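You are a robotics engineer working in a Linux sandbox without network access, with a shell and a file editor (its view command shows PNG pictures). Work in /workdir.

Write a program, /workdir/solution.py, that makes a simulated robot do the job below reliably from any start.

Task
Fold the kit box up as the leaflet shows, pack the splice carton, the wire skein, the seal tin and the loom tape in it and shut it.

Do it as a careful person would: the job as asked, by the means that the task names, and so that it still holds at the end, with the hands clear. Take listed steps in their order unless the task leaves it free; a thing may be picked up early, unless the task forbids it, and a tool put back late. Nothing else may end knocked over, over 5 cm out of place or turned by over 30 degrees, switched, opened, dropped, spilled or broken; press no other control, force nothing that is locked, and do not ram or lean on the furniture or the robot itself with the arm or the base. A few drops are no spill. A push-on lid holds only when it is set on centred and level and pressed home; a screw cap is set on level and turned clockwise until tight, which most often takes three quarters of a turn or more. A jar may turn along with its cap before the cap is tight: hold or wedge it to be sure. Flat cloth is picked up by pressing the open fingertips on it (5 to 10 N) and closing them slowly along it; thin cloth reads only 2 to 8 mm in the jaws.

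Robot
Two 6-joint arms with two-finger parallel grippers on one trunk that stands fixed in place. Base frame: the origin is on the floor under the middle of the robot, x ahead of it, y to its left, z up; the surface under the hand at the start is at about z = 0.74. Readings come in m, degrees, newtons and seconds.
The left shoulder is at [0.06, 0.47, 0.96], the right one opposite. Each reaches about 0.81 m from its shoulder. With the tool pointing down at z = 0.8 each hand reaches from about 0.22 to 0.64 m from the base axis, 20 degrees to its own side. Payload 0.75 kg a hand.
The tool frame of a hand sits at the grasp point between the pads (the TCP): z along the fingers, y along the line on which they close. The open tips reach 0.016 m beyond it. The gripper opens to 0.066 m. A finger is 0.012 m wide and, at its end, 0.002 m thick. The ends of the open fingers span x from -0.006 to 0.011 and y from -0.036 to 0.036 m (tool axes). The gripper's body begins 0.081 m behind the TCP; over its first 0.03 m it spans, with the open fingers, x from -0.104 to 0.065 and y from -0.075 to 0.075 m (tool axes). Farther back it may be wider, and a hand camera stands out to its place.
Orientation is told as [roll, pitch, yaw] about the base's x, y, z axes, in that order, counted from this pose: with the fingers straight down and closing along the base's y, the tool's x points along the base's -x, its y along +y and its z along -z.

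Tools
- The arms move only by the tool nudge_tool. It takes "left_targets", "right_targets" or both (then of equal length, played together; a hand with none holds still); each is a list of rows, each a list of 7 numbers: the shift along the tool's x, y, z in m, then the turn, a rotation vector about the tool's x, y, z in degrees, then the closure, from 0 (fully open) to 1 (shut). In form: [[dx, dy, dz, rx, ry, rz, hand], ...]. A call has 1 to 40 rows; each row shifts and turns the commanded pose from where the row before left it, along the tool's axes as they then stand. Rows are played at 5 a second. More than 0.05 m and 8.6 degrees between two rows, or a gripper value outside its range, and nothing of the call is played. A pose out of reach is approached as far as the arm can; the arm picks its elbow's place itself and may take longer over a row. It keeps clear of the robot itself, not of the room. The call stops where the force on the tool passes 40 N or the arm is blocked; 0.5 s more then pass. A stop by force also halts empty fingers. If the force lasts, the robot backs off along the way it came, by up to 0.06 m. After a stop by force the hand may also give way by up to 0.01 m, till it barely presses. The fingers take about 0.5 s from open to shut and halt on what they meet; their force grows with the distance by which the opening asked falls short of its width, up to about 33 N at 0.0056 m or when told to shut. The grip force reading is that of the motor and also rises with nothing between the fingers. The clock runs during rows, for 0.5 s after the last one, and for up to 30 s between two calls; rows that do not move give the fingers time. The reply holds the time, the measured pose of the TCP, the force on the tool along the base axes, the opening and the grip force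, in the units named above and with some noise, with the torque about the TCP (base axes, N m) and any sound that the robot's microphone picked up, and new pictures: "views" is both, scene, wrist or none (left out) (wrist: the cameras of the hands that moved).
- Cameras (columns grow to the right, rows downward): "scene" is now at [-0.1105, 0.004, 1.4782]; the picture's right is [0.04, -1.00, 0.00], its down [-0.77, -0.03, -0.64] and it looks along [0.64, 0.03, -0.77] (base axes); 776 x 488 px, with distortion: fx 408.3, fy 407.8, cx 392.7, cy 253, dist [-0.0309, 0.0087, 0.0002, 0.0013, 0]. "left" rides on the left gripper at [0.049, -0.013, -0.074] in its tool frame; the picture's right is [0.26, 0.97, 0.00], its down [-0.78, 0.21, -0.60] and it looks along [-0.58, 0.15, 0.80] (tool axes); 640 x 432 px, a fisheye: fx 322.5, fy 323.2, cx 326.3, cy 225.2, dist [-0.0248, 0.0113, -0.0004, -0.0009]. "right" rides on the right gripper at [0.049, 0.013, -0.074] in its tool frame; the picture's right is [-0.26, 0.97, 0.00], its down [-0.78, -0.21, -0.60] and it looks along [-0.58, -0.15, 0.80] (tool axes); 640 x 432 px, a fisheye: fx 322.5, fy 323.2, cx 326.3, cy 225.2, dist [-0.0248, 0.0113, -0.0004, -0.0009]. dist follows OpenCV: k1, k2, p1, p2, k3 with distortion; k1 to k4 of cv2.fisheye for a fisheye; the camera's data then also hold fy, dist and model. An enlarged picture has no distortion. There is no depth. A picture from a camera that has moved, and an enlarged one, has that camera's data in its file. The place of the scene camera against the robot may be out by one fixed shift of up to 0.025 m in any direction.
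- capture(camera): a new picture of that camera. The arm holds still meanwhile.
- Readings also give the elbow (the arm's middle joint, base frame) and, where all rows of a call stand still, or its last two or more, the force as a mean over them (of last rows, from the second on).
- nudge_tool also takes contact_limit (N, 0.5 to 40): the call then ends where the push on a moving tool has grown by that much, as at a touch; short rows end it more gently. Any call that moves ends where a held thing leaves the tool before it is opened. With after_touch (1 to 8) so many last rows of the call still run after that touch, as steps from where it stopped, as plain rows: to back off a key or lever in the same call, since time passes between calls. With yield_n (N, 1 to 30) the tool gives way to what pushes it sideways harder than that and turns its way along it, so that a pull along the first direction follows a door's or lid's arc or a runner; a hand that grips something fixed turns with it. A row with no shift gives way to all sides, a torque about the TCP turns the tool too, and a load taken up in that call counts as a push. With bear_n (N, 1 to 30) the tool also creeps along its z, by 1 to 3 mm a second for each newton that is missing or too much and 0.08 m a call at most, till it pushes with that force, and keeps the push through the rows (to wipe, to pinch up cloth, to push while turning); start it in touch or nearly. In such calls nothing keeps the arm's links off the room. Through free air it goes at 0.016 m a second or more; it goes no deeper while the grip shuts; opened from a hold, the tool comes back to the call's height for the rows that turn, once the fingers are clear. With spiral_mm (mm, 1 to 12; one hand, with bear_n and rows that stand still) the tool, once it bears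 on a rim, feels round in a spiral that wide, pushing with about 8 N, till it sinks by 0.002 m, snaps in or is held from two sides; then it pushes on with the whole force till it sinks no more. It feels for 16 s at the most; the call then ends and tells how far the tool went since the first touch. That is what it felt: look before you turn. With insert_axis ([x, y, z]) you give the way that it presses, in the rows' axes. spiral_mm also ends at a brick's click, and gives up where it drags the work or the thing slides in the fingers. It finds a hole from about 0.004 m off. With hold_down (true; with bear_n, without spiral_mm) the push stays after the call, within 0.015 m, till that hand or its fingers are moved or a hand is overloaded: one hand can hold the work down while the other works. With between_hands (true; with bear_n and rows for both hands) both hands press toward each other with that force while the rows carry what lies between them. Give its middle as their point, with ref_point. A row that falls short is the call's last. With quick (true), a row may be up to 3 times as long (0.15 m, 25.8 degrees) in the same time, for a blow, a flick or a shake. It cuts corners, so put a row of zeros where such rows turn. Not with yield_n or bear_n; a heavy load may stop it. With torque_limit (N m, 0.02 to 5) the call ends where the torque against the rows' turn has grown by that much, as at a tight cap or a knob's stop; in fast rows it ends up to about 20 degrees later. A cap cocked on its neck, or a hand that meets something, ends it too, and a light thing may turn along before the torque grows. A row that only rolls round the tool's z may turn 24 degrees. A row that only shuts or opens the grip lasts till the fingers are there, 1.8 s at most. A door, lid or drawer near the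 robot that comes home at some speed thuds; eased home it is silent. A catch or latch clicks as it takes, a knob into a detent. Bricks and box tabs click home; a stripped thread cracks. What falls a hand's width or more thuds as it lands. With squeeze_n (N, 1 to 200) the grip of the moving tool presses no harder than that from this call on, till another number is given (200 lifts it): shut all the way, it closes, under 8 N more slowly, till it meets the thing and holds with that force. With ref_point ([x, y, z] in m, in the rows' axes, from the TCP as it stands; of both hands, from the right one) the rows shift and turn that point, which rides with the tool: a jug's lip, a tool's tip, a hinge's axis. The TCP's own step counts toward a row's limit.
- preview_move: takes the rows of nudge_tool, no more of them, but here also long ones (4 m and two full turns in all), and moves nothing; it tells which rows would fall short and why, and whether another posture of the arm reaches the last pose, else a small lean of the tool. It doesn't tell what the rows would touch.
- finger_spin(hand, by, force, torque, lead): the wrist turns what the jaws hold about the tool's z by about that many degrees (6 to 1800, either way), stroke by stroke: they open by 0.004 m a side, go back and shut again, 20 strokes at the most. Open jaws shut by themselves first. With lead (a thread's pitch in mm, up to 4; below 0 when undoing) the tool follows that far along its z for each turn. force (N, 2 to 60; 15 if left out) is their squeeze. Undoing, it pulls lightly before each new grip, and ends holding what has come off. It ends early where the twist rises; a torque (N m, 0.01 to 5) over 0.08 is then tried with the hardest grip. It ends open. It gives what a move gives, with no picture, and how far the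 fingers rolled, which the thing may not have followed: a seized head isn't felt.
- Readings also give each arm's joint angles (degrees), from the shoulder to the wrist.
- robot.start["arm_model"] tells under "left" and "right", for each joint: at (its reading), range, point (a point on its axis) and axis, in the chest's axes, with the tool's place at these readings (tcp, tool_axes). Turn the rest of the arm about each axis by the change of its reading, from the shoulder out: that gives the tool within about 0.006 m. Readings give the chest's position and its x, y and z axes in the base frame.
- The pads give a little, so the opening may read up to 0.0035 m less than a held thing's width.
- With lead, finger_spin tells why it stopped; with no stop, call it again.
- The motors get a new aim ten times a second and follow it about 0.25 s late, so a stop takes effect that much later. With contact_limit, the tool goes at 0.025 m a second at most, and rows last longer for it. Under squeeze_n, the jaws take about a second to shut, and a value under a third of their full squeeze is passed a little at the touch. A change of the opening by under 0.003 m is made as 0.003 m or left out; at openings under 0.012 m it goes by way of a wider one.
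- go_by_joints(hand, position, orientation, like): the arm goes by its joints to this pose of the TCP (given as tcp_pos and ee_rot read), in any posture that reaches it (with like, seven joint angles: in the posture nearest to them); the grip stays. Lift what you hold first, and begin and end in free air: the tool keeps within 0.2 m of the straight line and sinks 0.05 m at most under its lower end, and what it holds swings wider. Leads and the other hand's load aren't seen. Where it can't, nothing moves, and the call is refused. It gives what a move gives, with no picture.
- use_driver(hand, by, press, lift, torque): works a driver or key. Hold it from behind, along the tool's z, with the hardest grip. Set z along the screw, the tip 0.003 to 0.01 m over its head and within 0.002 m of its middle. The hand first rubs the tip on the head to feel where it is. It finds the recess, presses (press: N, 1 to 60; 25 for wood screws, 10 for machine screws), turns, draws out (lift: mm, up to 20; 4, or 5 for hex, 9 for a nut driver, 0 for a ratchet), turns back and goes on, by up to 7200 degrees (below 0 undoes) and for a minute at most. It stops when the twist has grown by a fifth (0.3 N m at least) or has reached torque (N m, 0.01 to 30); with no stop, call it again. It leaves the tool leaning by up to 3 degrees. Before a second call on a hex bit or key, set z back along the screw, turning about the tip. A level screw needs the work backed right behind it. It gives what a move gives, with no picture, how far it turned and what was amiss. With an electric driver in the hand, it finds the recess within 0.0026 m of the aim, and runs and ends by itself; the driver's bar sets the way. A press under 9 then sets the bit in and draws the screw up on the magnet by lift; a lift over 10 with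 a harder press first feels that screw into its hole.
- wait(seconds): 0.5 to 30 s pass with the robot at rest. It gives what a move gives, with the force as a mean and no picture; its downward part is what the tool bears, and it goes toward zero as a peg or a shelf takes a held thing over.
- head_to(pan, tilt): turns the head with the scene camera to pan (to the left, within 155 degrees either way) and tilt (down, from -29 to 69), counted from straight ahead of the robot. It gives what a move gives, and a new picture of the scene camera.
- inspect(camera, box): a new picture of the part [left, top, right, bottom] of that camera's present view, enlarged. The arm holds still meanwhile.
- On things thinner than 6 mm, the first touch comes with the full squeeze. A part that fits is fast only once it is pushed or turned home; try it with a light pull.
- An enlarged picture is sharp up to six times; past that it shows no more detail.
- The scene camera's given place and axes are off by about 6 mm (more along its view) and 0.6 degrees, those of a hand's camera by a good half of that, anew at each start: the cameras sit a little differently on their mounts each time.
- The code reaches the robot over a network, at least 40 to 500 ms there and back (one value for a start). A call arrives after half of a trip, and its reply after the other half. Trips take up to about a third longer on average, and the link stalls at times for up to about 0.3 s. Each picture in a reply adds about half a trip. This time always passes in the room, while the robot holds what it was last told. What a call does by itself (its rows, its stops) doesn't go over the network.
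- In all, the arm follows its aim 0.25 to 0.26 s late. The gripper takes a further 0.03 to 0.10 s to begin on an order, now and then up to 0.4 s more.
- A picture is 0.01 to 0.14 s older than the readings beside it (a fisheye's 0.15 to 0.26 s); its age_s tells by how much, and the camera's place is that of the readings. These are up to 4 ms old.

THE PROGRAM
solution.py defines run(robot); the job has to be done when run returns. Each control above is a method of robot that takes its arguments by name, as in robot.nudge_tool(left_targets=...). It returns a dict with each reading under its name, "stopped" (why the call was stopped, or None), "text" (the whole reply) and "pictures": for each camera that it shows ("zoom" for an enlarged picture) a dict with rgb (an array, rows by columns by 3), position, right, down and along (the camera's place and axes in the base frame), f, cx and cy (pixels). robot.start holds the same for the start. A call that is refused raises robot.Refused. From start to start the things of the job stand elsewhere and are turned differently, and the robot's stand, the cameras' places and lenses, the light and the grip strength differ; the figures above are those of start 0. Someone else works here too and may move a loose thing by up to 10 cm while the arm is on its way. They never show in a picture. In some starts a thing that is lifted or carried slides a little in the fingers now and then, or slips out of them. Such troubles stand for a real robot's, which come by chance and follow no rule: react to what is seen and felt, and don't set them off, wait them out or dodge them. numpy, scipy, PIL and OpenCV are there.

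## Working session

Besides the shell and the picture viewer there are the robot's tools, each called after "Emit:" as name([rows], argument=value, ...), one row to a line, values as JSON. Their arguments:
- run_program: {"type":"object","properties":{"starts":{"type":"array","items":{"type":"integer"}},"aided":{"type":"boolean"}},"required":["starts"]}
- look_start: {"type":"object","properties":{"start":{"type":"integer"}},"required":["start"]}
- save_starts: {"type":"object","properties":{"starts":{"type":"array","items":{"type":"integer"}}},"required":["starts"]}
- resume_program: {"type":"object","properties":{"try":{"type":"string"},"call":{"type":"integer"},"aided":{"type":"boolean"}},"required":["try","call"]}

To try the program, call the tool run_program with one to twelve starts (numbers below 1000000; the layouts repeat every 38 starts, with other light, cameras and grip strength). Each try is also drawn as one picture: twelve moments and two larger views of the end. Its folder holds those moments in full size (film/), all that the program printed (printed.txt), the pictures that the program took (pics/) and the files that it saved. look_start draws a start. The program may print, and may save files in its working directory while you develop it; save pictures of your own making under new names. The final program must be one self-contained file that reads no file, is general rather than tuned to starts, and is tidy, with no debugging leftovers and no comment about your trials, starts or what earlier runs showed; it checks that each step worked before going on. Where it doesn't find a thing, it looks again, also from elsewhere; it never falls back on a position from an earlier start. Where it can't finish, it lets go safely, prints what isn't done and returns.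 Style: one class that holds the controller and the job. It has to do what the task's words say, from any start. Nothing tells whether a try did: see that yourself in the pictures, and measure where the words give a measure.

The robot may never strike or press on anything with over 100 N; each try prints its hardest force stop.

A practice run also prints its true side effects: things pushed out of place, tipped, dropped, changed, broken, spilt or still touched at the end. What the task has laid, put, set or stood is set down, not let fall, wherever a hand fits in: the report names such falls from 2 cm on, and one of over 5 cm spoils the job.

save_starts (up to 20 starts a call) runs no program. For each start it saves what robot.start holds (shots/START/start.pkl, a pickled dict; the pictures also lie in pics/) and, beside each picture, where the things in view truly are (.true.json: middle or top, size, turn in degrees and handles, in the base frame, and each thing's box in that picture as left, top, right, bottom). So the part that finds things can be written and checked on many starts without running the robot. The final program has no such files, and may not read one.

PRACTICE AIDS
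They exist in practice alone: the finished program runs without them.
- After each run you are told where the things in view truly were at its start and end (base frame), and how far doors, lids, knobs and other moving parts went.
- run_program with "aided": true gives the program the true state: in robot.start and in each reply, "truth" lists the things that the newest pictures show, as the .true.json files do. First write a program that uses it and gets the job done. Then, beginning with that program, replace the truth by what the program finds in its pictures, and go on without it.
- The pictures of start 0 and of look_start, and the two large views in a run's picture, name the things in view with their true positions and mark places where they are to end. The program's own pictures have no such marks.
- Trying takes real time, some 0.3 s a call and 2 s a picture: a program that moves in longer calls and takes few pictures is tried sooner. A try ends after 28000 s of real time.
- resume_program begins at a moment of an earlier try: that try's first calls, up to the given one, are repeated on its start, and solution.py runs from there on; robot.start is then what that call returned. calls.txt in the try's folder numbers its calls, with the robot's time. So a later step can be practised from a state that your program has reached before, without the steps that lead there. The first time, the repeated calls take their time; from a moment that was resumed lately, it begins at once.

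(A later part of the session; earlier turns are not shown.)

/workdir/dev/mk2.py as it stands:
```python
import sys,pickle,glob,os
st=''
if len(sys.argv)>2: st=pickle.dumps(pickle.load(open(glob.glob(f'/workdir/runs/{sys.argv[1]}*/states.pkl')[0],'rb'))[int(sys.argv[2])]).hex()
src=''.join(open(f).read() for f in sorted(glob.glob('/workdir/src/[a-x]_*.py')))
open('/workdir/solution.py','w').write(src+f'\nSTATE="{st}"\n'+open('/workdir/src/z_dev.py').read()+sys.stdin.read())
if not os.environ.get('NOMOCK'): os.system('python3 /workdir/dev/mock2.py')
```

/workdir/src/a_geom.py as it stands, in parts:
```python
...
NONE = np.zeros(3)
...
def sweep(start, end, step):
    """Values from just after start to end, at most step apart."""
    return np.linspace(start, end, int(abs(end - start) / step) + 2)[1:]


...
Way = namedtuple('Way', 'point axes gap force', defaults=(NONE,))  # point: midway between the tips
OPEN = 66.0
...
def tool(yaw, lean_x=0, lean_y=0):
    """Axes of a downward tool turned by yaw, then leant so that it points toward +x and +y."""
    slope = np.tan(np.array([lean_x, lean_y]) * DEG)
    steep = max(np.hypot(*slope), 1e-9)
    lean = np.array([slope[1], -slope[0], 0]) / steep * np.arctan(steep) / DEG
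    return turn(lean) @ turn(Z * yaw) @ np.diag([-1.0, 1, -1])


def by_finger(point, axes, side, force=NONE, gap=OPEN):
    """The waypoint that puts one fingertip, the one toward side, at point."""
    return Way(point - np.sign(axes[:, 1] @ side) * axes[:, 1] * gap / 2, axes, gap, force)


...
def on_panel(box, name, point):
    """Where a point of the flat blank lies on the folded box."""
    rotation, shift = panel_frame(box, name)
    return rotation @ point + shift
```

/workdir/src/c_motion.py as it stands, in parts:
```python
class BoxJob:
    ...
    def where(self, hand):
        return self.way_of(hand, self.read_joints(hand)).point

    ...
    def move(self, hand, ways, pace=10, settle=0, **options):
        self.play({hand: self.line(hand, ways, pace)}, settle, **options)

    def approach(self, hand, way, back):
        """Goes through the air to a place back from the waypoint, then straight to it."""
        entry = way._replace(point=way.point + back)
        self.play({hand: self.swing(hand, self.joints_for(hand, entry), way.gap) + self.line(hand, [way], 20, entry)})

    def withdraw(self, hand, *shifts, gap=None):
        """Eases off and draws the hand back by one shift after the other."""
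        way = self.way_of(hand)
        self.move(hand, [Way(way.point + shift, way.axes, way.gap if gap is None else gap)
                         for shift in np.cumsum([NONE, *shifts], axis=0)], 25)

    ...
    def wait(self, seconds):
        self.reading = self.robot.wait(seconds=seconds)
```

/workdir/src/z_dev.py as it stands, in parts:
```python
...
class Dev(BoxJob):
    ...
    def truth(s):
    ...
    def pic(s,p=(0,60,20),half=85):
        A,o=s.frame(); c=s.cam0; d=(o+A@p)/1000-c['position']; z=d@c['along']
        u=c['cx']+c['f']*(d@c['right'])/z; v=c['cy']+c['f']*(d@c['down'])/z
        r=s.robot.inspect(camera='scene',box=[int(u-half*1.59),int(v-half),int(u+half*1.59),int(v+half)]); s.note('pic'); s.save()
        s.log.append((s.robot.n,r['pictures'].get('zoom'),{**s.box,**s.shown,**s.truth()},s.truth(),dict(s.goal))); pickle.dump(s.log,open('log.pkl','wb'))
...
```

```bash
cd /workdir; grep -n -A14 'def tap_side' runs/050_start23/solution.py; grep -A32 'def roll_front' runs/050_start23/solution.py; cut -c1-150 runs/050_start23/printed.txt; cut -c1-150 runs/051_start23/printed.txt
```

```text
428:    def tap_side(self, hand, name):
429-        """Nudges a standing side upright from outside."""
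430-        out, axes = PANELS[name].out, tool(0, 0, 8)
431-        point = PANELS[name].hinge + 8 * out - 60 * Y + 36 * Z
432-        self.approach(hand, Way(point + 28 * out, axes, 0), 60 * Z)
433-        self.move(hand, [Way(point, axes, 0, -1.5 * out)], settle=6)
434-        self.withdraw(hand, 20 * out, 60 * Z)
435-
436-    def roll_front(self, hand):
437-        """Stands the scooped front wall up, rolls its inner wall over the ears and squeezes the tabs home.
438-        One finger leads the inner wall all the way; the other comes to back the front wall."""
439-        spot, outside = PANELS['inner wall'].hinge - 31 * Y - 2 * Z, PANELS['front wall'].hinge[1] - 2
440-
441-        def way(front, top, inner, force):
442-            box = {**self.box, 'front wall': front, 'wall top': top, 'inner wall': inner}
    def roll_front(self, hand):
        """Stands the scooped front wall up, rolls its inner wall over the ears and squeezes the tabs home.
        One finger leads the inner wall all the way; the other comes to back the front wall."""
        spot, outside = PANELS['inner wall'].hinge - 31 * Y - 2 * Z, PANELS['front wall'].hinge[1] - 2

        def way(front, top, inner, force):
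            box = {**self.box, 'front wall': front, 'wall top': top, 'inner wall': inner}
            point, lean, gap = on_panel(box, 'inner wall', spot), 25 * (1 - top / 90), OPEN * (top > 0)
            if front < 90:
                point = on_panel(box, 'inner wall', spot - 14 * Y) - 14 * Z
            if inner > 0:
                gap = min(gap, (point[1] - outside) / cos(lean))
            return by_finger(point, tool(0, 0, lean), Y, force * (cos(top) * Y / 2 - sin(top) * cos(inner) * Z), gap)

        rest = self.box['front wall']
        first = way(rest, 0, 0, 0)
        self.approach(hand, first._replace(point=first.point - 12 * Y), 30 * Z - 10 * Y)
        self.move(hand, [first] + [way(fold, 0, 0, 2) for fold in sweep(rest, 90, 8)])
        self.move(hand, [way(90, fold, 0, 2+fold/30) for fold in sweep(0, 45, 10)])
        self.move(hand, [way(90, fold, 0, 2+fold/30) for fold in sweep(45, 90, 10)])
        self.move(hand, [way(90, 90, fold, 5) for fold in sweep(0, 40, 12)])
        self.move(hand, [way(90, 90, fold, 5) for fold in sweep(40, 75, 12)])
        self.move(hand, [Way(np.array([0, -93.1, 18]), tool(0), 0, -2 * Z)], settle=4)
        self.withdraw(hand, NONE, NONE, 70 * Z, gap=40)

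STATE="800495ec0a0000000000007d94288c066f6666736574947d94288c046c656674948c166e756d70792e5f636f72652e6d756c74696172726179948c0c5f7265636f6e7374727563749493948c056e756d7079948c076e6461727261799493944b0085944301629487945294284b014b06859468078c0564747970659493948c02663894898887945294284b038c013c944e4e4e4affffffff4affffffff4b007494628943307b14ae47e17aec3f3d0ad7a3703dda3fd7a3703d0ad7ebbfe17a14ae47e100c014ae47e17a14024014ae47e17a1408c0947494628c05726967687494680668094b008594680b87945294284b014b0685946813894330b81e85eb51b8debf52b81e85eb51f0bf9a9999999999f53fd7a3703d0ad70940295c8fc2f52806c014ae47e17a14f2bf94749462758c04676f616c947d94286803680668094b008594680b87945294284b014b06859468108c02663894898887945294284b0368144e4e4e4affffffff4affffffff4b00749462894330174cf8e18bcb48c01107049390823dc04040e083720f50404192ed6206eb27c060ed9d6a56bb3f40ec7b45cecae259c0947494626818680668094b008594680b87945294284b014b06859468108c02663894898887945294284b0368144e4e4e4affffffff4affffffff4b00749462894330287e2e4cbabd364096967e4e65a64ac0b8d7fc3b92155940cda94f868bfb4340fa4da16de0b6444049d822ab94c21fc094749462758c0473656e74947d94286803680668094b008594680b87945294284b014b0685946827894330a50eee0ae8da48c0d56c1b5b21523bc0c726eec03a9050401ac01f0c12f626c0b7d05cf7372940403c088ba2c5d859c0947494626818680668094b008594680b87945294284b014b068594683189433009f942fa019f3640ba674043a4164bc01e3e63a2f82b59402939127cb41744409ebede77b7da44406c4d0c6af82820c094749462758c0573656e7365947d94286803680668094b008594680b87945294284b014b068594681389433040fcffffffffefbf000000000000f03f000000000000f03f000000000000f03f000000000000f03f000000000000f03f947494626818680668094b008594680b87945294284b014b0685946813894330000000000000f0bf000000000000f0bf000000000000f03f000000000000f03f000000000000f03f000000000000f0bf94749462758c0470757368947d94286803680668094b008594680b87945294284b014b06859468278943300000000000000000a32e5865c9d6fd3f4308e0a97598fa3fb39672f80f8ad03f70b134e8dbdad33f597578b192f6903f947494626818680668094b008594680b87945294284b014b068594683189433000000000000000000000000000000000000000000000000000000000000000000000000000000000000000000000000094749462758c05666f726365947d94286803680668094b008594680b87945294284b014b0385946827894318000000000000000000000000000000000000000000002ac0947494626818680668094b008594680b87945294284b014b038594683189431800000000000000000000000000000000000000000000000094749462758c03676170947d942868034b0068184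74050800000000000758c03626f78947d94288c01789447407ad94bbb0edec18c01799447c04a23fa4a01b20c8c037961779447c0022bb0d6c8854b8c0a66726f6e742077616c6c9447403ce666666666668c0877616c6c20746f70944740270000000000008c0a696e6e65722077616c6c94473ff66666666666668c096261636b2077616c6c944700000000000000008c036c6964944780000000000000008c04666c6170944700000000000000008c096e656172207369646594474052b9999999999a8c0e6e6561722066726f6e742065617294474055d9999999999a8c0d6e656172206261636b2065617294474054accccccccccd8c096e6561722077696e67944700000000000000008c086661722073696465944740522ccccccccccd8c0d6661722066726f6e7420656172944740548ccccccccccd8c0c666172206261636b2065617294474052eccccccccccd8c086661722077696e67944700000000000000008c0474696c74944b00758c066d6972726f7294680668094b008594680b87945294284b014b034b0386946813894348000000000000f03f000000000000000000000000000000000000000000000000000000000000f03f000000000000000000000000000000000000000000000000000000000000f03f947494628c0566726f6e749468188c04726561729468038c0573686f776e947d9428687147407addfc1885307c687247c04a39a01718b198687347bff78fc08347b4548c0d6661722066726f6e7420656172944740549333333333338c086661722073696465944740524ccccccccccd8c0e6e6561722066726f6e742065617294474055d9999999999a8c096e656172207369646594474052d333333333338c0d6e656172206261636b2065617294474054b333333333338c0c666172206261636b2065617294474052eccccccccccd8c0877616c6c20746f7094474024333333333333758c0463616d30947d94288c08706f736974696f6e94680668094b008594680b87945294284b014b03859468138943183b014d840d4fbfbfdbf97e6abc7483bf88f4dbd78173f73f947494628c05726967687494680668094b008594680b87945294284b014b03859468138943184694f6065f98bcbf5c2041f163ccefbf0000000000000000947494628c04646f776e94680668094b008594680b87945294284b014b03859468138943182497ff907efbeabf302aa913d044b83fe561a1d634efe0bf947494628c05616c6f6e6794680668094b008594680b87945294284b014b0385946813894318c0ec9e3c2cd4e03f8a1f63ee5a42aebff4fdd478e926ebbf947494628c0166944740753000000000008c026378944740788b33333333338c0263799447406fa000000000008c0266799447407529999999999a8c046469737494680668094b008594680b87945294284b014b0585946813894328151dc9e53fa49fbfa835cd3b4ed1813f2d431cebe2362a3f94f6065f984c553f0000000000000000947494628c056d6f64656c948c0672616469616c948c056167655f7394473f9a9fbe76c8b439758c046d656173947d94288c046c65667494680668094b008594680b87945294284b014b0685946831894330e8414039d7de48c0cd9c6c5efdc63dc0da01761b5b4150408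d1888606e8828c0ff17be73b0e63f402362288cd9b659c0947494628c05726967687494680668094b008594680b87945294284b014b06859468318943305ea501c7d3be364074808985f4964ac03440fa9ffe175940644356f6daef43407bc4e27382ba4440fd589051554e1ec094749462758c016e944b6b8c0461726d5f947d9428680328680668094b008594680b87945294284b014b0385946813894318cdcccccccc0c4e403333333333637d406666666666fe8d409474946268048c067363616c617294939468108c02663894898887945294284b0368144e4e4e4affffffff4affffffff4b007494624308c955c23e7a1d7340948694529468db68de4308f6437211cabf7240948694529468db68de4308c3d7bd5b56f7684094869452947494681828680668094b008594680b87945294284b014b0385946813894318cdcccccccc0c4e40cdcccccccc5c7dc06666666666fe8d409474946268db68de4308cfd4911df51d7340948694529468db68de4308260f7473a4bf7240948694529468db68de430816e6010cf1f668409486945294749475752e"


import pickle, copy, json, sys
np.set_printoptions(precision=1,suppress=True,linewidth=200)
OFF={23:{'left':[0.89,0.41,-0.87,-2.11,2.26,-3.01],'right':[-0.48,-1.02,1.35,3.23,-2.77,-1.13]},18:{'left':[0.42,0.11,-0.52,-1.29,1.18,-2.12],'right':[-1.67,-0.57,0.66,5.01,-1.03,-0.41]}}
def short(n): return ''.join(w[0] for w in n.split()[:-1])+n.split()[-1][:1 if ' ' in n else 2].upper()+('i' if 'wing' in n else '')
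class Counter:
110 tap_si r 104,-64,33 e4,-4,-3 F8,3,-3 g0.0 | ffE=88 fS=92 fW=28 wT=12 X=428
111 rest | ffE=82 fS=79 YA=-3
113 tap_si r -99,-62,37 e1,-2,1 F-5,-3,4 g0.0 | nS=92
114 rest | nS=84
116 roll_f r 0,-100,86 e0,-2,-1 F-3,-3,1 g0.0 | iW=5 wT=18 fW=78 ffE=87
117 roll_f r 1,-104,71 e1,-1,1 F-2,-3,5 g65.7 | iW=12 wT=31 fW=92 ffE=96 nfE=104
118 roll_f r 1,-96,53 e1,-4,1 F-3,-5,13 g65.3 | wT=29 iW=70 nfE=100
119 roll_f r 1,-80,34 e1,1,3 F0,1,10 g33.8 | iW=95 wT=36 ffE=92 nfE=92 fS=84
120 roll_f r 1,-85,32 e1,4,12 F-3,-3,13 g23.4 | iW=108 fW=90 ffE=90 nfE=90
121 roll_f r 1,-88,32 e1,5,14 F-5,-2,14 g16.7 | wT=41 iW=116 nS=86 fS=86
125 pic | iW=60 wT=19 fW=50 ffE=82 nfE=87
    grip 20.6
122 run r 1,-92,31 e1,1,3 F0,1,2 g9.2 | wT=52 iW=123
    grip 25.2
123 run r 1,-92,31 e1,1,3 F0,1,1 g8.5 | wT=55
    grip 22.8
124 run r 0,-92,32 e0,1,4 F0,2,2 g22.9 | wT=46 iW=114
    grip 1.4
125 run r 0,-92,32 e0,1,4 F-1,0,1 g8.3 | wT=54 iW=123 nS=88 fS=88
    grip 32.8
126 run r 0,-93,32 e0,0,4 F-1,1,1 g7.9 | wT=57
    grip 32.8
127 run r 0,-93,32 e0,0,4 F-3,-2,22 g7.7 | wT=58 iW=121
    grip 32.6
128 run r 0,-93,32 e0,0,4 F1,2,34 g7.9 | 
    grip 32.9
129 pic | 
```

```bash
cd /workdir; python3 dev/mk2.py 050 114 <<'E'
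def run(robot):
    j=Dev(robot,23); F,B=j.front,j.rear
    def show():
        t=j.truth(); print('    ',[t.get(k) for k in('front wall','wall top','inner wall','near front ear','far front ear','near side','far side')],j.reading[F+'_finger_force'])
    def raising(front,force):
        point=on_panel({'front wall':front,'wall top':0,'inner wall':0},'inner wall',-196*Y-2*Z)-14*Z
        return by_finger(point,tool(0,0,25),Y,force*Y,0)
    def L(y,z,lean,gap,force): return by_finger(np.array([0,y,z]),tool(0,0,lean),Y,force,gap)
    rest=j.box['front wall']; first=raising(rest,0)
    j.approach(F,first._replace(point=first.point-12*Y),30*Z-10*Y)
    j.move(F,[first]+[raising(f,1) for f in sweep(rest,90,8)])
    j.move(F,[L(-80,80,30,66,2*Y),L(-68,68,35,66,Y-3*Z),L(-63,55,40,66,-4*Z)]); show()
    j.move(F,[L(-68,40,50,54,-4*Z)]); show()
    j.move(F,[L(-76,41,50,40,-6*Z)]); show()
    for f in (12,17,22): j.move(F,[L(-76,41,50,40,Y-f*Z)],settle=2); show()
    j.robot.capture(camera=F); j.wait(2)
    j.move(F,[L(-76,41,50,40,-3*Z),L(-73,33,25,30,-2*Z)]); show()
    j.move(F,[L(-78,27,0,22,-2*Z)]); show()
    for g in(0,0,20,0): j.move(F,[Way(np.array([0,-93.1,26]),tool(0),g)],settle=4); show()
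    j.withdraw(F,NONE,NONE,70*Z,gap=OPEN); show(); j.pic((0,-80,30),40)
E
```

```text
mock okWARN 118 ['move'] {'box': 1} inner wall [array([ 25., -38.,  96.,  84.,  46., -45.])]
WARN 119 ['move'] {'box': 3} inner wall [array([ 25., -39.,  97.,  83.,  46., -45.])]
WARN 120 ['move'] {'box': 3} inner wall [array([ 25., -39.,  97.,  83.,  46., -45.])]
WARN 121 ['move'] {'box': 3} inner wall [array([ 25., -39.,  97.,  83.,  46., -45.])]
WARN 122 ['move'] {'box': 3} inner wall [array([ 25., -39.,  97.,  83.,  46., -45.])]
WARN 125 ['move'] {'box': 3} inner wall [array([ 34., -43.,  87.,  33.,  38.,  10.])]
```

Emit:
resume_program(try="runs/050_start23", call=114, aided=true)

```text
start 23: the program crashed; ended at 298 s after 11 calls; force stops 0; side effects: rk box is still touched; rk box front is still touched; rk box inner is still touched; picture: runs/066_start23/film.png
truly, at the start (base frame, m): kit box middle [0.432, -0.057, 0.741], turned -1.0 degrees; splice carton middle [0.453, -0.357, 0.75], turned 33.0 degrees; kit box inside top [0.432, -0.056, 0.743], turned -1.0 degrees; wire skein middle [0.481, 0.477, 0.749], turned 26.0 degrees; seal tin middle [0.55, -0.429, 0.749], turned 114.0 degrees; loom tape middle [0.636, -0.446, 0.749], turned 163.0 degrees; kit box left back ear middle [0.319, 0.066, 0.741], turned to 0.0 degrees (shut 90.0, open 0.0); kit box back wall middle [0.435, 0.063, 0.741], turned to -0.0 degrees (shut 90.0, open 0.0); kit box left side middle [0.316, -0.054, 0.741], turned to 0.0 degrees (shut 90.0, open 0.0); kit box inner wall middle [0.427, -0.232, 0.741], turned to 0.0 degrees (shut 90.0, open 0.0); kit box left lid wing middle [0.332, 0.185, 0.741], turned to 0.0 degrees (shut 90.0, open 0.0); kit box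 wall top middle [0.428, -0.206, 0.741], turned to -0.0 degrees (shut 90.0, open 0.0); kit box lid middle [0.438, 0.179, 0.741], turned to 0.0 degrees (shut 90.0, open 0.0); kit box left front ear middle [0.313, -0.177, 0.741], turned to -0.0 degrees (shut 90.0, open 0.0); kit box front wall middle [0.429, -0.178, 0.741], turned to -0.0 degrees (shut 90.0, open 0.0); kit box right back ear middle [0.55, 0.06, 0.741], turned to 0.0 degrees (shut 90.0, open 0.0)
truly, at the end (base frame, m): kit box middle [0.428, -0.053, 0.742], turned -3.0 degrees; splice carton middle [0.453, -0.357, 0.75], turned 33.0 degrees; kit box inside top [0.429, -0.052, 0.743], turned -3.0 degrees; wire skein middle [0.481, 0.477, 0.749], turned 26.0 degrees; seal tin middle [0.55, -0.429, 0.749], turned 114.0 degrees; kit box front wall middle [0.423, -0.151, 0.766], turned to 87.6 degrees (shut 90.0, open 0.0); kit box wall top middle [0.424, -0.148, 0.79], turned to 87.8 degrees (shut 90.0, open 0.0); kit box inner wall middle [0.425, -0.13, 0.772], turned to 54.0 degrees (shut 90.0, open 0.0); kit box back wall middle [0.435, 0.067, 0.741], turned to 0.1 degrees (shut 90.0, open 0.0); kit box left front ear middle [0.361, -0.144, 0.766], turned to 89.4 degrees (shut 90.0, open 0.0); kit box left back ear middle [0.369, 0.046, 0.766], turned to 82.7 degrees (shut 90.0, open 0.0); kit box right back ear middle [0.499, 0.043, 0.766], turned to 75.7 degrees (shut 90.0, open 0.0); kit box left side middle [0.337, -0.049, 0.766], turned to 89.2 degrees (shut 90.0, open 0.0); kit box right side middle [0.52, -0.058, 0.766], turned to 89.2 degrees (shut 90.0, open 0.0); kit box lid middle [0.441, 0.182, 0.741], turned to -0.0 degrees (shut 90.0, open 0.0); kit box left lid wing middle [0.335,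 0.191, 0.741], turned to 0.0 degrees (shut 90.0, open 0.0)
truly, parts that move: kit box left back ear turns from 90 (shut) to 0 (open) degrees: 0 at the start, -20.8 to 142.2 on the way, 82.7 at the end; kit box back wall turns from 90 (shut) to 0 (open) degrees: -0 at the start, -0 to 0.1 on the way, 0.1 at the end; kit box left side turns from 90 (shut) to 0 (open) degrees: 0 at the start, 0 to 143.6 on the way, 89.2 at the end; kit box inner wall turns from 90 (shut) to 0 (open) degrees: 0 at the start, 0 to 57.2 on the way, 54 at the end; kit box left lid wing turns from 90 (shut) to 0 (open) degrees: 0 at the start, 0 to 0 on the way, 0 at the end; kit box wall top turns from 90 (shut) to 0 (open) degrees: -0 at the start, -0 to 90.9 on the way, 87.8 at the end; kit box lid turns from 90 (shut) to 0 (open) degrees: 0 at the start, 0 to 0 on the way, -0 at the end; kit box left front ear turns from 90 (shut) to 0 (open) degrees: -0 at the start, -22.2 to 151.7 on the way, 89.4 at the end
116 run r -1,-101,85 e-1,-3,-2 F-3,-4,1 g0.0 | iW=5 wT=18 fW=78 ffE=86
117 run r -1,-87,34 e-1,1,0 F0,2,6 g66.1 | wT=76 fW=88 iW=13 nfE=95 ffE=102 nS=86 fS=86
     [88.3, 76.2, 13.4, 95.0, 101.9, 86.5, 86.2] 1.1
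118 run r 0,-84,25 e0,1,6 F-4,-4,18 g54.7 | fW=84 wT=91 iW=20 nfE=89 ffE=95 nS=90 fS=92
     [83.9, 90.9, 20.2, 89.3, 94.8, 89.9, 91.5] 2.6
119 run r -2,-84,26 e-2,5,0 F5,7,2 g40.7 | wT=84 iW=42 ffE=89
     [84.9, 83.6, 42.4, 89.3, 89.4, 89.9, 91.2] 3.3
120 run r -2,-87,22 e-2,2,-3 F6,5,11 g41.4 | fW=86 iW=54
     [86.0, 82.3, 53.5, 89.4, 89.4, 89.9, 90.8] 6.1
121 run r -3,-87,21 e-3,1,-5 F10,8,13 g42.1 | iW=57
     [86.9, 84.1, 57.2, 89.4, 89.5, 89.9, 90.8] 7.2
122 run r -3,-88,21 e-3,1,-5 F11,10,20 g42.5 | wT=86
     [87.1, 85.5, 56.2, 89.4, 89.5, 89.9, 90.8] 9.3
125 run r -2,-86,25 e0,0,0 F0,0,-1 g29.2 !!['stopped in row 8 (right hand): the held thing left the tool; the commanded pose is now the measured one'] | fW=88 wT=88 iW=54 fS=89
Traceback (most recent call last):
  File "solution.py", line 549, in run
    j.move(F,[L(-76,41,50,40,-3*Z),L(-73,33,25,30,-2*Z)]); show()
    ~~~~~~^^^^^^^^^^^^^^^^^^^^^^^^^^^^^^^^^^^^^^^^^^^^^^^
  File "solution.py", line 285, in move
    self.play({hand: self.line(hand, ways, pace)}, settle, **options)
    ~~~~~~~~~^^^^^^^^^^^^^^^^^^^^^^^^^^^^^^^^^^^^^^^^^^^^^^^^^^^^^^^^
  File "solution.py", line 510, in play
    try: super().play(paths,settle,**kw)
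         ~~~~~~~~~~~~^^^^^^^^^^^^^^^^^^^
  File "solution.py", line 282, in play
    raise RuntimeError(f'a move was cut short ({self.reading["stopped"]})')
RuntimeError: a move was cut short (stopped in row 8 (right hand): the held thing left the tool; the commanded pose is now the measured one)
```

```bash
cd /workdir; python3 dev/mk2.py 066 125 <<'E'
def run(robot):
    j=Dev(robot,23); F,B=j.front,j.rear
    def show():
        t=j.truth(); print('    ',[t.get(k) for k in('front wall','wall top','inner wall','near front ear','far front ear','near side','far side')],j.reading[F+'_finger_force'])
    def L(y,z,lean,gap,force): return by_finger(np.array([0,y,z]),tool(0,0,lean),Y,force,gap)
    def mv(*a,**k):
        try: j.move(*a,**k)
        except RuntimeError: j.move(*a,**k)
        show()
    mv(F,[L(-78,27,0,22,-2*Z)])
    for g in(0,0,20,0): mv(F,[Way(np.array([0,-93.1,26]),tool(0),g)],settle=4)
    j.withdraw(F,NONE,NONE,70*Z,gap=OPEN); show(); j.pic((0,-80,30),40)
E
```

```text
mock ok
```

Emit:
resume_program(try="runs/066_start23", call=125, aided=true)

```text
start 23: the program ran to its end; ended at 310 s after 8 calls; force stops 0; side effects: none; picture: runs/067_start23/film.png
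truly, at the start (base frame, m): kit box middle [0.432, -0.057, 0.741], turned -1.0 degrees; splice carton middle [0.453, -0.357, 0.75], turned 33.0 degrees; kit box inside top [0.432, -0.056, 0.743], turned -1.0 degrees; wire skein middle [0.481, 0.477, 0.749], turned 26.0 degrees; seal tin middle [0.55, -0.429, 0.749], turned 114.0 degrees; loom tape middle [0.636, -0.446, 0.749], turned 163.0 degrees; kit box left back ear middle [0.319, 0.066, 0.741], turned to 0.0 degrees (shut 90.0, open 0.0); kit box back wall middle [0.435, 0.063, 0.741], turned to -0.0 degrees (shut 90.0, open 0.0); kit box left side middle [0.316, -0.054, 0.741], turned to 0.0 degrees (shut 90.0, open 0.0); kit box inner wall middle [0.427, -0.232, 0.741], turned to 0.0 degrees (shut 90.0, open 0.0); kit box left lid wing middle [0.332, 0.185, 0.741], turned to 0.0 degrees (shut 90.0, open 0.0); kit box wall top middle [0.428, -0.206, 0.741], turned to -0.0 degrees (shut 90.0, open 0.0); kit box lid middle [0.438, 0.179, 0.741], turned to 0.0 degrees (shut 90.0, open 0.0); kit box left front ear middle [0.313, -0.177, 0.741], turned to -0.0 degrees (shut 90.0, open 0.0); kit box front wall middle [0.429, -0.178, 0.741], turned to -0.0 degrees (shut 90.0, open 0.0); kit box right back ear middle [0.55, 0.06, 0.741], turned to 0.0 degrees (shut 90.0, open 0.0)
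truly, at the end (base frame, m): kit box middle [0.428, -0.058, 0.742], turned -3.0 degrees; splice carton middle [0.453, -0.357, 0.75], turned 33.0 degrees; kit box inside top [0.428, -0.057, 0.743], turned -3.0 degrees; wire skein middle [0.481, 0.477, 0.749], turned 26.0 degrees; seal tin middle [0.55, -0.429, 0.749], turned 114.0 degrees; loom tape middle [0.636, -0.446, 0.749], turned 163.0 degrees; kit box back wall middle [0.434, 0.062, 0.741], turned to -0.0 degrees (shut 90.0, open 0.0); kit box inner wall middle [0.422, -0.165, 0.798], turned to 42.9 degrees (shut 90.0, open 0.0); kit box left back ear middle [0.366, 0.042, 0.768], turned to 82.4 degrees (shut 90.0, open 0.0); kit box wall top middle [0.421, -0.185, 0.782], turned to 52.2 degrees (shut 90.0, open 0.0); kit box right back ear middle [0.503, 0.038, 0.77], turned to 75.4 degrees (shut 90.0, open 0.0); kit box front wall middle [0.422, -0.17, 0.76], turned to 50.1 degrees (shut 90.0, open 0.0); kit box right front ear middle [0.49, -0.159, 0.77], turned to 82.4 degrees (shut 90.0, open 0.0); kit box left front ear middle [0.358, -0.149, 0.768], turned to 87.4 degrees (shut 90.0, open 0.0); kit box left side middle [0.334, -0.054, 0.766], turned to 84.3 degrees (shut 90.0, open 0.0); kit box right side middle [0.524, -0.064, 0.765], turned to 79.5 degrees (shut 90.0, open 0.0)
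truly, parts that move: kit box left back ear turns from 90 (shut) to 0 (open) degrees: 0 at the start, 0 to 82.7 on the way, 82.4 at the end; kit box back wall turns from 90 (shut) to 0 (open) degrees: -0 at the start, -0 to 0.6 on the way, -0 at the end; kit box left side turns from 90 (shut) to 0 (open) degrees: 0 at the start, 0 to 89.9 on the way, 84.3 at the end; kit box inner wall turns from 90 (shut) to 0 (open) degrees: 0 at the start, 0 to 78.7 on the way, 42.9 at the end; kit box left lid wing turns from 90 (shut) to 0 (open) degrees: 0 at the start, 0 to 0 on the way, 0 at the end; kit box wall top turns from 90 (shut) to 0 (open) degrees: -0 at the start, -0 to 93.9 on the way, 52.2 at the end; kit box lid turns from 90 (shut) to 0 (open) degrees: 0 at the start, 0 to 0 on the way, 0 at the end; kit box left front ear turns from 90 (shut) to 0 (open) degrees: -0 at the start, -0 to 87.4 on the way, 87.4 at the end
126 mv r -3,-88,25 e0,0,0 F-1,-2,1 g18.0 !!['stopped in row 3 (right hand): the held thing left the tool; the commanded pose is now the measured one'] | wT=94 iW=67
127 mv r -1,-89,26 e-1,0,-1 F-3,-3,4 g20.5 | iW=62 Y=-54
     [88.6, 93.9, 62.4, None, 89.6, 89.6, 89.5] 2.3
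128 mv r 0,-89,28 e0,4,2 F3,4,0 g16.0 | wT=87 iW=76
     [88.6, 87.1, 76.2, None, 89.5, 89.0, 89.0] 32.7
129 mv r 0,-89,28 e0,4,2 F2,3,1 g15.8 | 
     [88.6, 86.3, 77.3, None, 89.5, 89.0, 88.9] 31.5
130 mv r 0,-89,29 e0,4,3 F2,3,0 g20.9 | wT=84 iW=70
     [88.1, 84.3, 69.5, None, 89.5, 88.7, 88.7] 3.5
131 mv r 1,-91,29 e1,3,3 F1,1,1 g14.9 | iW=79
     [88.6, 85.4, 78.7, None, 89.5, 88.9, 88.8] 32.6
     [50.1, 52.2, 42.9, None, 82.4, 84.3, 79.5] 0.1
133 pic | iW=43 wT=52 fW=50 ffE=82 nfE=87 nS=84 fS=80 Y=-58
```

```bash
cd /workdir; python3 dev/mk2.py 067 127 <<'E'
def run(robot):
    j=Dev(robot,23); F,B=j.front,j.rear
    def show():
        t=j.truth(); print('    ',[t.get(k) for k in('front wall','wall top','inner wall')],j.reading[F+'_finger_force'])
    def L(y,z,lean,gap,force): return by_finger(np.array([0,y,z]),tool(0,0,lean),Y,force,gap)
    def mv(*a,**k):
        try: j.move(*a,**k)
        except RuntimeError: j.move(*a,**k)
        show()
    mv(F,[L(-74,24,0,32,-2*Y-2*Z),L(-72,16,0,40,-3*Y-2*Z)])
    mv(F,[L(-80,16,0,40,-4*Y)],settle=1)
    mv(F,[L(-88,18,0,40,-5*Y)],settle=2)
    mv(F,[L(-88,18,0,40,-8*Y)],settle=2)
    mv(F,[L(-88,16,0,40,-8*Y-6*Z)],settle=2)
    mv(F,[L(-80,16,0,40,NONE)],settle=2)
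    j.withdraw(F,70*Z); show()
    w=Way(np.array([0,-91,52.]),tool(90),50)
    j.approach(F,w._replace(point=w.point+10*Z),30*Z)
    for f in (5,10,20): mv(F,[w._replace(force=-f*Z)],settle=2)
    j.withdraw(F,70*Z); show(); j.pic((0,-80,30),40)
E
```

```text
mock ok
```

Emit:
resume_program(try="runs/067_start23", call=127, aided=true)

```text
start 23: the program crashed; ended at 316 s after 9 calls; force stops 0; side effects: none; picture: runs/068_start23/film.png
truly, at the start (base frame, m): kit box middle [0.432, -0.057, 0.741], turned -1.0 degrees; splice carton middle [0.453, -0.357, 0.75], turned 33.0 degrees; kit box inside top [0.432, -0.056, 0.743], turned -1.0 degrees; wire skein middle [0.481, 0.477, 0.749], turned 26.0 degrees; seal tin middle [0.55, -0.429, 0.749], turned 114.0 degrees; loom tape middle [0.636, -0.446, 0.749], turned 163.0 degrees; kit box left back ear middle [0.319, 0.066, 0.741], turned to 0.0 degrees (shut 90.0, open 0.0); kit box back wall middle [0.435, 0.063, 0.741], turned to -0.0 degrees (shut 90.0, open 0.0); kit box left side middle [0.316, -0.054, 0.741], turned to 0.0 degrees (shut 90.0, open 0.0); kit box inner wall middle [0.427, -0.232, 0.741], turned to 0.0 degrees (shut 90.0, open 0.0); kit box left lid wing middle [0.332, 0.185, 0.741], turned to 0.0 degrees (shut 90.0, open 0.0); kit box wall top middle [0.428, -0.206, 0.741], turned to -0.0 degrees (shut 90.0, open 0.0); kit box lid middle [0.438, 0.179, 0.741], turned to 0.0 degrees (shut 90.0, open 0.0); kit box left front ear middle [0.313, -0.177, 0.741], turned to -0.0 degrees (shut 90.0, open 0.0); kit box front wall middle [0.429, -0.178, 0.741], turned to -0.0 degrees (shut 90.0, open 0.0); kit box right back ear middle [0.55, 0.06, 0.741], turned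 to 0.0 degrees (shut 90.0, open 0.0)
truly, at the end (base frame, m): kit box middle [0.426, -0.058, 0.741], turned 5.0 degrees; splice carton middle [0.453, -0.357, 0.75], turned 33.0 degrees; kit box inside top [0.426, -0.056, 0.743], turned 5.0 degrees; wire skein middle [0.481, 0.477, 0.749], turned 26.0 degrees; seal tin middle [0.55, -0.429, 0.749], turned 114.0 degrees; loom tape middle [0.636, -0.446, 0.749], turned 163.0 degrees; kit box inner wall middle [0.438, -0.185, 0.808], turned to 26.9 degrees (shut 90.0, open 0.0); kit box wall top middle [0.438, -0.187, 0.781], turned to 20.9 degrees (shut 90.0, open 0.0); kit box back wall middle [0.415, 0.062, 0.742], turned to 1.1 degrees (shut 90.0, open 0.0); kit box right back ear middle [0.487, 0.048, 0.77], turned to 75.1 degrees (shut 90.0, open 0.0); kit box front wall middle [0.436, -0.17, 0.76], turned to 49.2 degrees (shut 90.0, open 0.0); kit box left back ear middle [0.348, 0.039, 0.768], turned to 66.9 degrees (shut 90.0, open 0.0); kit box right front ear middle [0.503, -0.148, 0.771], turned to 82.4 degrees (shut 90.0, open 0.0); kit box left front ear middle [0.37, -0.158, 0.768], turned to 87.5 degrees (shut 90.0, open 0.0); kit box right side middle [0.522, -0.049, 0.765], turned to 78.3 degrees (shut 90.0, open 0.0); kit box left side middle [0.332, -0.066, 0.766], turned to 84.0 degrees (shut 90.0, open 0.0)
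truly, parts that move: kit box left back ear turns from 90 (shut) to 0 (open) degrees: 0 at the start, 0 to 82.7 on the way, 66.9 at the end; kit box back wall turns from 90 (shut) to 0 (open) degrees: -0 at the start, -0.2 to 9 on the way, 1.1 at the end; kit box left side turns from 90 (shut) to 0 (open) degrees: 0 at the start, 0 to 89.6 on the way, 84 at the end; kit box inner wall turns from 90 (shut) to 0 (open) degrees: 0 at the start, 0 to 71.3 on the way, 26.9 at the end; kit box left lid wing turns from 90 (shut) to 0 (open) degrees: 0 at the start, 0 to 1.3 on the way, 1.3 at the end; kit box wall top turns from 90 (shut) to 0 (open) degrees: -0 at the start, -0 to 93.9 on the way, 20.9 at the end; kit box lid turns from 90 (shut) to 0 (open) degrees: 0 at the start, -1.1 to 9.4 on the way, -1.1 at the end; kit box left front ear turns from 90 (shut) to 0 (open) degrees: -0 at the start, -0 to 87.5 on the way, 87.5 at the end
128 mv r 5,-102,12 e5,-10,-4 F2,1,1 g39.8 | iW=57 wT=81 X=431 Y=-76
     [86.6, 81.2, 57.3] 8.0
129 mv r 7,-111,12 e7,-11,-4 F2,4,-3 g40.9 | iW=59 fW=84 wT=72 X=433 Y=-87
     [84.2, 71.8, 59.3] 3.6
130 mv r 9,-124,13 e9,-16,-5 F3,3,-3 g40.9 | nbE=73 X=435 Y=-100 TI=2
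     [84.2, 71.7, 59.2] 4.1
131 mv r 13,-136,12 e13,-28,-6 F-1,-1,0 g40.5 | nbE=61 X=439 Y=-112
     [84.3, 71.8, 59.9] 2.7
132 mv r 13,-138,5 e0,0,0 F1,0,2 g40.0 !!['stopped in row 4 (right hand): the held thing left the tool; the commanded pose is now the measured one'] | wT=73 nbE=66 TI=0
133 mv r 11,-139,6 e11,-31,-10 F2,2,6 g40.3 | X=437 Y=-114 YA=-4
     [84.5, 73.3, 58.0] 2.1
134 mv r 4,-105,19 e4,-5,3 F1,-2,-1 g41.8 | iW=57 bW=3 wT=71 X=431 Y=-82 TI=4
     [83.0, 70.6, 56.8] 9.7
     [75.9, 51.0, 71.3] 30.1
136 approa r 16,-111,90 e0,0,0 F1,0,1 g49.7 !!['stops so far: 1', 'stopped in row 11 (right hand): the arm was blocked; the commanded pose is now the measured one'] | iW=27 wT=21 bW=1 fW=49 fS=78 nS=84 X=426 Y=-58 YA=5 TI=0
Traceback (most recent call last):
  File "solution.py", line 550, in run
    j.approach(F,w._replace(point=w.point+10*Z),30*Z)
    ~~~~~~~~~~^^^^^^^^^^^^^^^^^^^^^^^^^^^^^^^^^^^^^^^
  File "solution.py", line 290, in approach
    self.play({hand: self.swing(hand, self.joints_for(hand, entry), way.gap) + self.line(hand, [way], 20, entry)})
    ~~~~~~~~~^^^^^^^^^^^^^^^^^^^^^^^^^^^^^^^^^^^^^^^^^^^^^^^^^^^^^^^^^^^^^^^^^^^^^^^^^^^^^^^^^^^^^^^^^^^^^^^^^^^^^
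  File "solution.py", line 510, in play
    try: super().play(paths,settle,**kw)
         ~~~~~~~~~~~~^^^^^^^^^^^^^^^^^^^
  File "solution.py", line 282, in play
    raise RuntimeError(f'a move was cut short ({self.reading["stopped"]})')
RuntimeError: a move was cut short (stopped in row 11 (right hand): the arm was blocked; the commanded pose is now the measured one)
```

```bash
cd /workdir; python3 dev/mk2.py 067 127 <<'E'
def run(robot):
    j=Dev(robot,23); F,B=j.front,j.rear
    def show():
        t=j.truth(); print('    ',[t.get(k) for k in('front wall','wall top','inner wall')],j.reading[F+'_finger_force'])
    def mv(*a,**k):
        try: j.move(*a,**k)
        except RuntimeError: j.move(*a,**k)
        show()
    mv(F,[Way(np.array([0,-85,24]),tool(0),28),Way(np.array([0,-85,13]),tool(0,0,-5),28)])
    for g in(0,0,14): mv(F,[Way(np.array([0,-93.1,13]),tool(0,0,-5),g)],settle=4)
    j.withdraw(F,NONE,NONE,70*Z,gap=OPEN); show()
    if j.truth().get('front wall',90)>80:
        w=Way(np.array([0,-91,52.]),tool(90),50)
        j.approach(F,w._replace(point=w.point+10*Z),30*Z)
        for f in (5,10,20): mv(F,[w._replace(force=-f*Z)],settle=2)
        j.withdraw(F,70*Z); show()
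    j.pic((0,-80,30),40)
E
```

```text
mock ok
```

Emit:
resume_program(try="runs/067_start23", call=127, aided=true)

```text
start 23: the program ran to its end; ended at 309 s after 6 calls; force stops 0; side effects: none; picture: runs/069_start23/film.png
truly, at the start (base frame, m): kit box middle [0.432, -0.057, 0.741], turned -1.0 degrees; splice carton middle [0.453, -0.357, 0.75], turned 33.0 degrees; kit box inside top [0.432, -0.056, 0.743], turned -1.0 degrees; wire skein middle [0.481, 0.477, 0.749], turned 26.0 degrees; seal tin middle [0.55, -0.429, 0.749], turned 114.0 degrees; loom tape middle [0.636, -0.446, 0.749], turned 163.0 degrees; kit box left back ear middle [0.319, 0.066, 0.741], turned to 0.0 degrees (shut 90.0, open 0.0); kit box back wall middle [0.435, 0.063, 0.741], turned to -0.0 degrees (shut 90.0, open 0.0); kit box left side middle [0.316, -0.054, 0.741], turned to 0.0 degrees (shut 90.0, open 0.0); kit box inner wall middle [0.427, -0.232, 0.741], turned to 0.0 degrees (shut 90.0, open 0.0); kit box left lid wing middle [0.332, 0.185, 0.741], turned to 0.0 degrees (shut 90.0, open 0.0); kit box wall top middle [0.428, -0.206, 0.741], turned to -0.0 degrees (shut 90.0, open 0.0); kit box lid middle [0.438, 0.179, 0.741], turned to 0.0 degrees (shut 90.0, open 0.0); kit box left front ear middle [0.313, -0.177, 0.741], turned to -0.0 degrees (shut 90.0, open 0.0); kit box front wall middle [0.429, -0.178, 0.741], turned to -0.0 degrees (shut 90.0, open 0.0); kit box right back ear middle [0.55, 0.06, 0.741], turned to 0.0 degrees (shut 90.0, open 0.0)
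truly, at the end (base frame, m): kit box middle [0.431, -0.052, 0.742], turned -3.0 degrees; splice carton middle [0.453, -0.357, 0.75], turned 33.0 degrees; kit box inside top [0.431, -0.051, 0.743], turned -3.0 degrees; wire skein middle [0.481, 0.477, 0.749], turned 26.0 degrees; seal tin middle [0.55, -0.429, 0.749], turned 114.0 degrees; loom tape middle [0.636, -0.446, 0.749], turned 163.0 degrees; kit box inner wall middle [0.426, -0.155, 0.794], turned to 57.3 degrees (shut 90.0, open 0.0); kit box back wall middle [0.437, 0.068, 0.742], turned to -0.0 degrees (shut 90.0, open 0.0); kit box wall top middle [0.424, -0.178, 0.782], turned to 51.3 degrees (shut 90.0, open 0.0); kit box left back ear middle [0.368, 0.048, 0.768], turned to 82.3 degrees (shut 90.0, open 0.0); kit box front wall middle [0.425, -0.164, 0.76], turned to 51.3 degrees (shut 90.0, open 0.0); kit box right back ear middle [0.505, 0.044, 0.769], turned to 75.3 degrees (shut 90.0, open 0.0); kit box left front ear middle [0.361, -0.144, 0.768], turned to 87.4 degrees (shut 90.0, open 0.0); kit box left side middle [0.337, -0.048, 0.766], turned to 84.2 degrees (shut 90.0, open 0.0); kit box right side middle [0.526, -0.057, 0.765], turned to 81.1 degrees (shut 90.0, open 0.0); kit box lid middle [0.442, 0.184, 0.741], turned to 0.0 degrees (shut 90.0, open 0.0)
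truly, parts that move: kit box left back ear turns from 90 (shut) to 0 (open) degrees: 0 at the start, 0 to 82.7 on the way, 82.3 at the end; kit box back wall turns from 90 (shut) to 0 (open) degrees: -0 at the start, -0 to 0.2 on the way, -0 at the end; kit box left side turns from 90 (shut) to 0 (open) degrees: 0 at the start, 0 to 89.7 on the way, 84.2 at the end; kit box inner wall turns from 90 (shut) to 0 (open) degrees: 0 at the start, 0 to 109.1 on the way, 57.3 at the end; kit box left lid wing turns from 90 (shut) to 0 (open) degrees: 0 at the start, 0 to 0 on the way, 0 at the end; kit box wall top turns from 90 (shut) to 0 (open) degrees: -0 at the start, -0 to 94.8 on the way, 51.3 at the end; kit box lid turns from 90 (shut) to 0 (open) degrees: 0 at the start, 0 to 0 on the way, 0 at the end; kit box left front ear turns from 90 (shut) to 0 (open) degrees: -0 at the start, -0 to 87.4 on the way, 87.4 at the end
128 mv r 3,-85,17 e3,0,4 F-2,-3,5 g28.1 | iW=59 X=431
     [88.6, 94.8, 59.3] 1.5
129 mv r 3,-90,17 e3,3,4 F2,2,1 g8.5 | iW=109 fW=90 wT=71 nS=88 Y=-50
     [90.4, 71.1, 109.1] 32.9
130 mv r 3,-90,18 e3,3,5 F1,2,0 g8.5 | 
     [90.4, 71.1, 109.1] 33.1
131 mv r 3,-90,18 e3,3,5 F2,2,0 g14.9 | iW=99 wT=73 Y=-53
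     [89.1, 72.8, 99.1] 4.9
     [51.3, 51.3, 57.3] 0.0
133 pic | iW=57 wT=51 fW=51 nfE=87 nS=84 fS=81
```

```bash
cd /workdir; python3 dev/mk2.py 069 129 <<'E'
def run(robot):
    j=Dev(robot,23); F,B=j.front,j.rear
    def show():
        t=j.truth(); print('    ',[t.get(k) for k in('front wall','wall top','inner wall')],j.reading[F+'_finger_force'])
    def mv(*a,**k):
        try: j.move(*a,**k)
        except RuntimeError: j.move(*a,**k)
        show()
    p=j.where(F)
    mv(F,[Way(p,tool(0),0)],settle=5,squeeze_n=6)
    for f in (4,8,12,16): mv(F,[Way(p,tool(0),0,-f*Z)],settle=2)
    mv(F,[Way(p,tool(0),0,-12*Z)],settle=5,squeeze_n=3)
    j.withdraw(F,NONE,NONE,70*Z,gap=OPEN); show()
    if j.truth().get('front wall',90)>80:
        w=Way(np.array([0,-91,52.]),tool(90),50)
        j.approach(F,w._replace(point=w.point+10*Z),30*Z)
        for f in (5,10,20): mv(F,[w._replace(force=-f*Z)],settle=2)
        j.withdraw(F,70*Z); show()
    j.pic((0,-80,30),40)
E
```

```text
mock ok
```

Emit:
resume_program(try="runs/069_start23", call=129, aided=true)

```text
start 23: the program ran to its end; ended at 325 s after 13 calls; force stops 0; side effects: none; picture: runs/070_start23/film.png
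truly, at the start (base frame, m): kit box middle [0.432, -0.057, 0.741], turned -1.0 degrees; splice carton middle [0.453, -0.357, 0.75], turned 33.0 degrees; kit box inside top [0.432, -0.056, 0.743], turned -1.0 degrees; wire skein middle [0.481, 0.477, 0.749], turned 26.0 degrees; seal tin middle [0.55, -0.429, 0.749], turned 114.0 degrees; loom tape middle [0.636, -0.446, 0.749], turned 163.0 degrees; kit box left back ear middle [0.319, 0.066, 0.741], turned to 0.0 degrees (shut 90.0, open 0.0); kit box back wall middle [0.435, 0.063, 0.741], turned to -0.0 degrees (shut 90.0, open 0.0); kit box left side middle [0.316, -0.054, 0.741], turned to 0.0 degrees (shut 90.0, open 0.0); kit box inner wall middle [0.427, -0.232, 0.741], turned to 0.0 degrees (shut 90.0, open 0.0); kit box left lid wing middle [0.332, 0.185, 0.741], turned to 0.0 degrees (shut 90.0, open 0.0); kit box wall top middle [0.428, -0.206, 0.741], turned to -0.0 degrees (shut 90.0, open 0.0); kit box lid middle [0.438, 0.179, 0.741], turned to 0.0 degrees (shut 90.0, open 0.0); kit box left front ear middle [0.313, -0.177, 0.741], turned to -0.0 degrees (shut 90.0, open 0.0); kit box front wall middle [0.429, -0.178, 0.741], turned to -0.0 degrees (shut 90.0, open 0.0); kit box right back ear middle [0.55, 0.06, 0.741], turned to 0.0 degrees (shut 90.0, open 0.0)
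truly, at the end (base frame, m): kit box middle [0.428, -0.056, 0.742], turned -3.0 degrees; splice carton middle [0.453, -0.357, 0.75], turned 33.0 degrees; kit box inside top [0.428, -0.054, 0.743], turned -3.0 degrees; wire skein middle [0.481, 0.477, 0.749], turned 26.0 degrees; seal tin middle [0.55, -0.429, 0.749], turned 114.0 degrees; loom tape middle [0.636, -0.446, 0.749], turned 163.0 degrees; kit box back wall middle [0.434, 0.065, 0.742], turned to -0.0 degrees (shut 90.0, open 0.0); kit box left back ear middle [0.368, 0.045, 0.766], turned to 82.3 degrees (shut 90.0, open 0.0); kit box right back ear middle [0.499, 0.041, 0.766], turned to 75.4 degrees (shut 90.0, open 0.0); kit box wall top middle [0.423, -0.149, 0.79], turned to 90.2 degrees (shut 90.0, open 0.0); kit box left side middle [0.336, -0.05, 0.766], turned to 89.2 degrees (shut 90.0, open 0.0); kit box inner wall middle [0.423, -0.145, 0.766], turned to 88.9 degrees (shut 90.0, open 0.0); kit box front wall middle [0.422, -0.152, 0.766], turned to 89.4 degrees (shut 90.0, open 0.0); kit box right side middle [0.519, -0.061, 0.766], turned to 89.2 degrees (shut 90.0, open 0.0); kit box left front ear middle [0.36, -0.145, 0.766], turned to 89.6 degrees (shut 90.0, open 0.0); kit box lid middle [0.441, 0.18, 0.741], turned to 0.0 degrees (shut 90.0, open 0.0)
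truly, parts that move: kit box left back ear turns from 90 (shut) to 0 (open) degrees: 0 at the start, 0 to 82.7 on the way, 82.3 at the end; kit box back wall turns from 90 (shut) to 0 (open) degrees: -0 at the start, -0.1 to 0.2 on the way, -0 at the end; kit box left side turns from 90 (shut) to 0 (open) degrees: 0 at the start, 0 to 89.7 on the way, 89.2 at the end; kit box inner wall turns from 90 (shut) to 0 (open) degrees: 0 at the start, 0 to 109.1 on the way, 88.9 at the end; kit box left lid wing turns from 90 (shut) to 0 (open) degrees: 0 at the start, 0 to 0 on the way, 0 at the end; kit box wall top turns from 90 (shut) to 0 (open) degrees: -0 at the start, -0 to 94.8 on the way, 90.2 at the end; kit box lid turns from 90 (shut) to 0 (open) degrees: 0 at the start, 0 to 0 on the way, 0 at the end; kit box left front ear turns from 90 (shut) to 0 (open) degrees: -0 at the start, -0 to 89.6 on the way, 89.6 at the end
130 mv r 4,-90,18 e1,0,0 F2,2,-2 g8.8 | 
     [89.9, 71.4, 108.7] 7.4
131 mv r 4,-90,18 e1,0,0 F0,0,8 g8.8 | iW=107 wT=74
     [89.9, 73.5, 106.7] 8.0
132 mv r 3,-91,14 e-1,-1,-4 F2,2,9 g9.0 !!['heard: click, click'] | iW=100 wT=81
     [89.6, 80.6, 99.9] 6.6
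133 mv r 1,-92,11 e-2,-2,-7 F2,3,10 g9.2 | Y=-52
     [89.6, 80.7, 99.7] 7.3
134 mv r -1,-94,6 e-4,-4,-12 F2,4,9 g9.2 | X=429 Y=-54
     [89.6, 81.0, 99.4] 6.2
135 mv r -3,-95,5 e-6,-5,-12 F0,2,-2 g9.2 | Y=-55
     [89.6, 81.0, 99.4] 3.7
     [89.5, 80.5, 98.5] 0.1
138 mv r -1,-92,53 e-1,-1,1 F1,0,15 g51.1 | iW=98
     [90.5, 81.2, 97.8] 0.1
139 mv r -1,-92,53 e-1,-1,1 F2,0,17 g50.8 | wT=84 iW=96
     [90.2, 83.5, 95.6] 0.1
140 mv r -1,-92,53 e-1,-1,1 F5,4,30 g50.4 | wT=90 iW=89
     [89.6, 90.2, 89.0] 0.0
     [89.4, 90.2, 88.9] 0.0
142 pic | X=428
```

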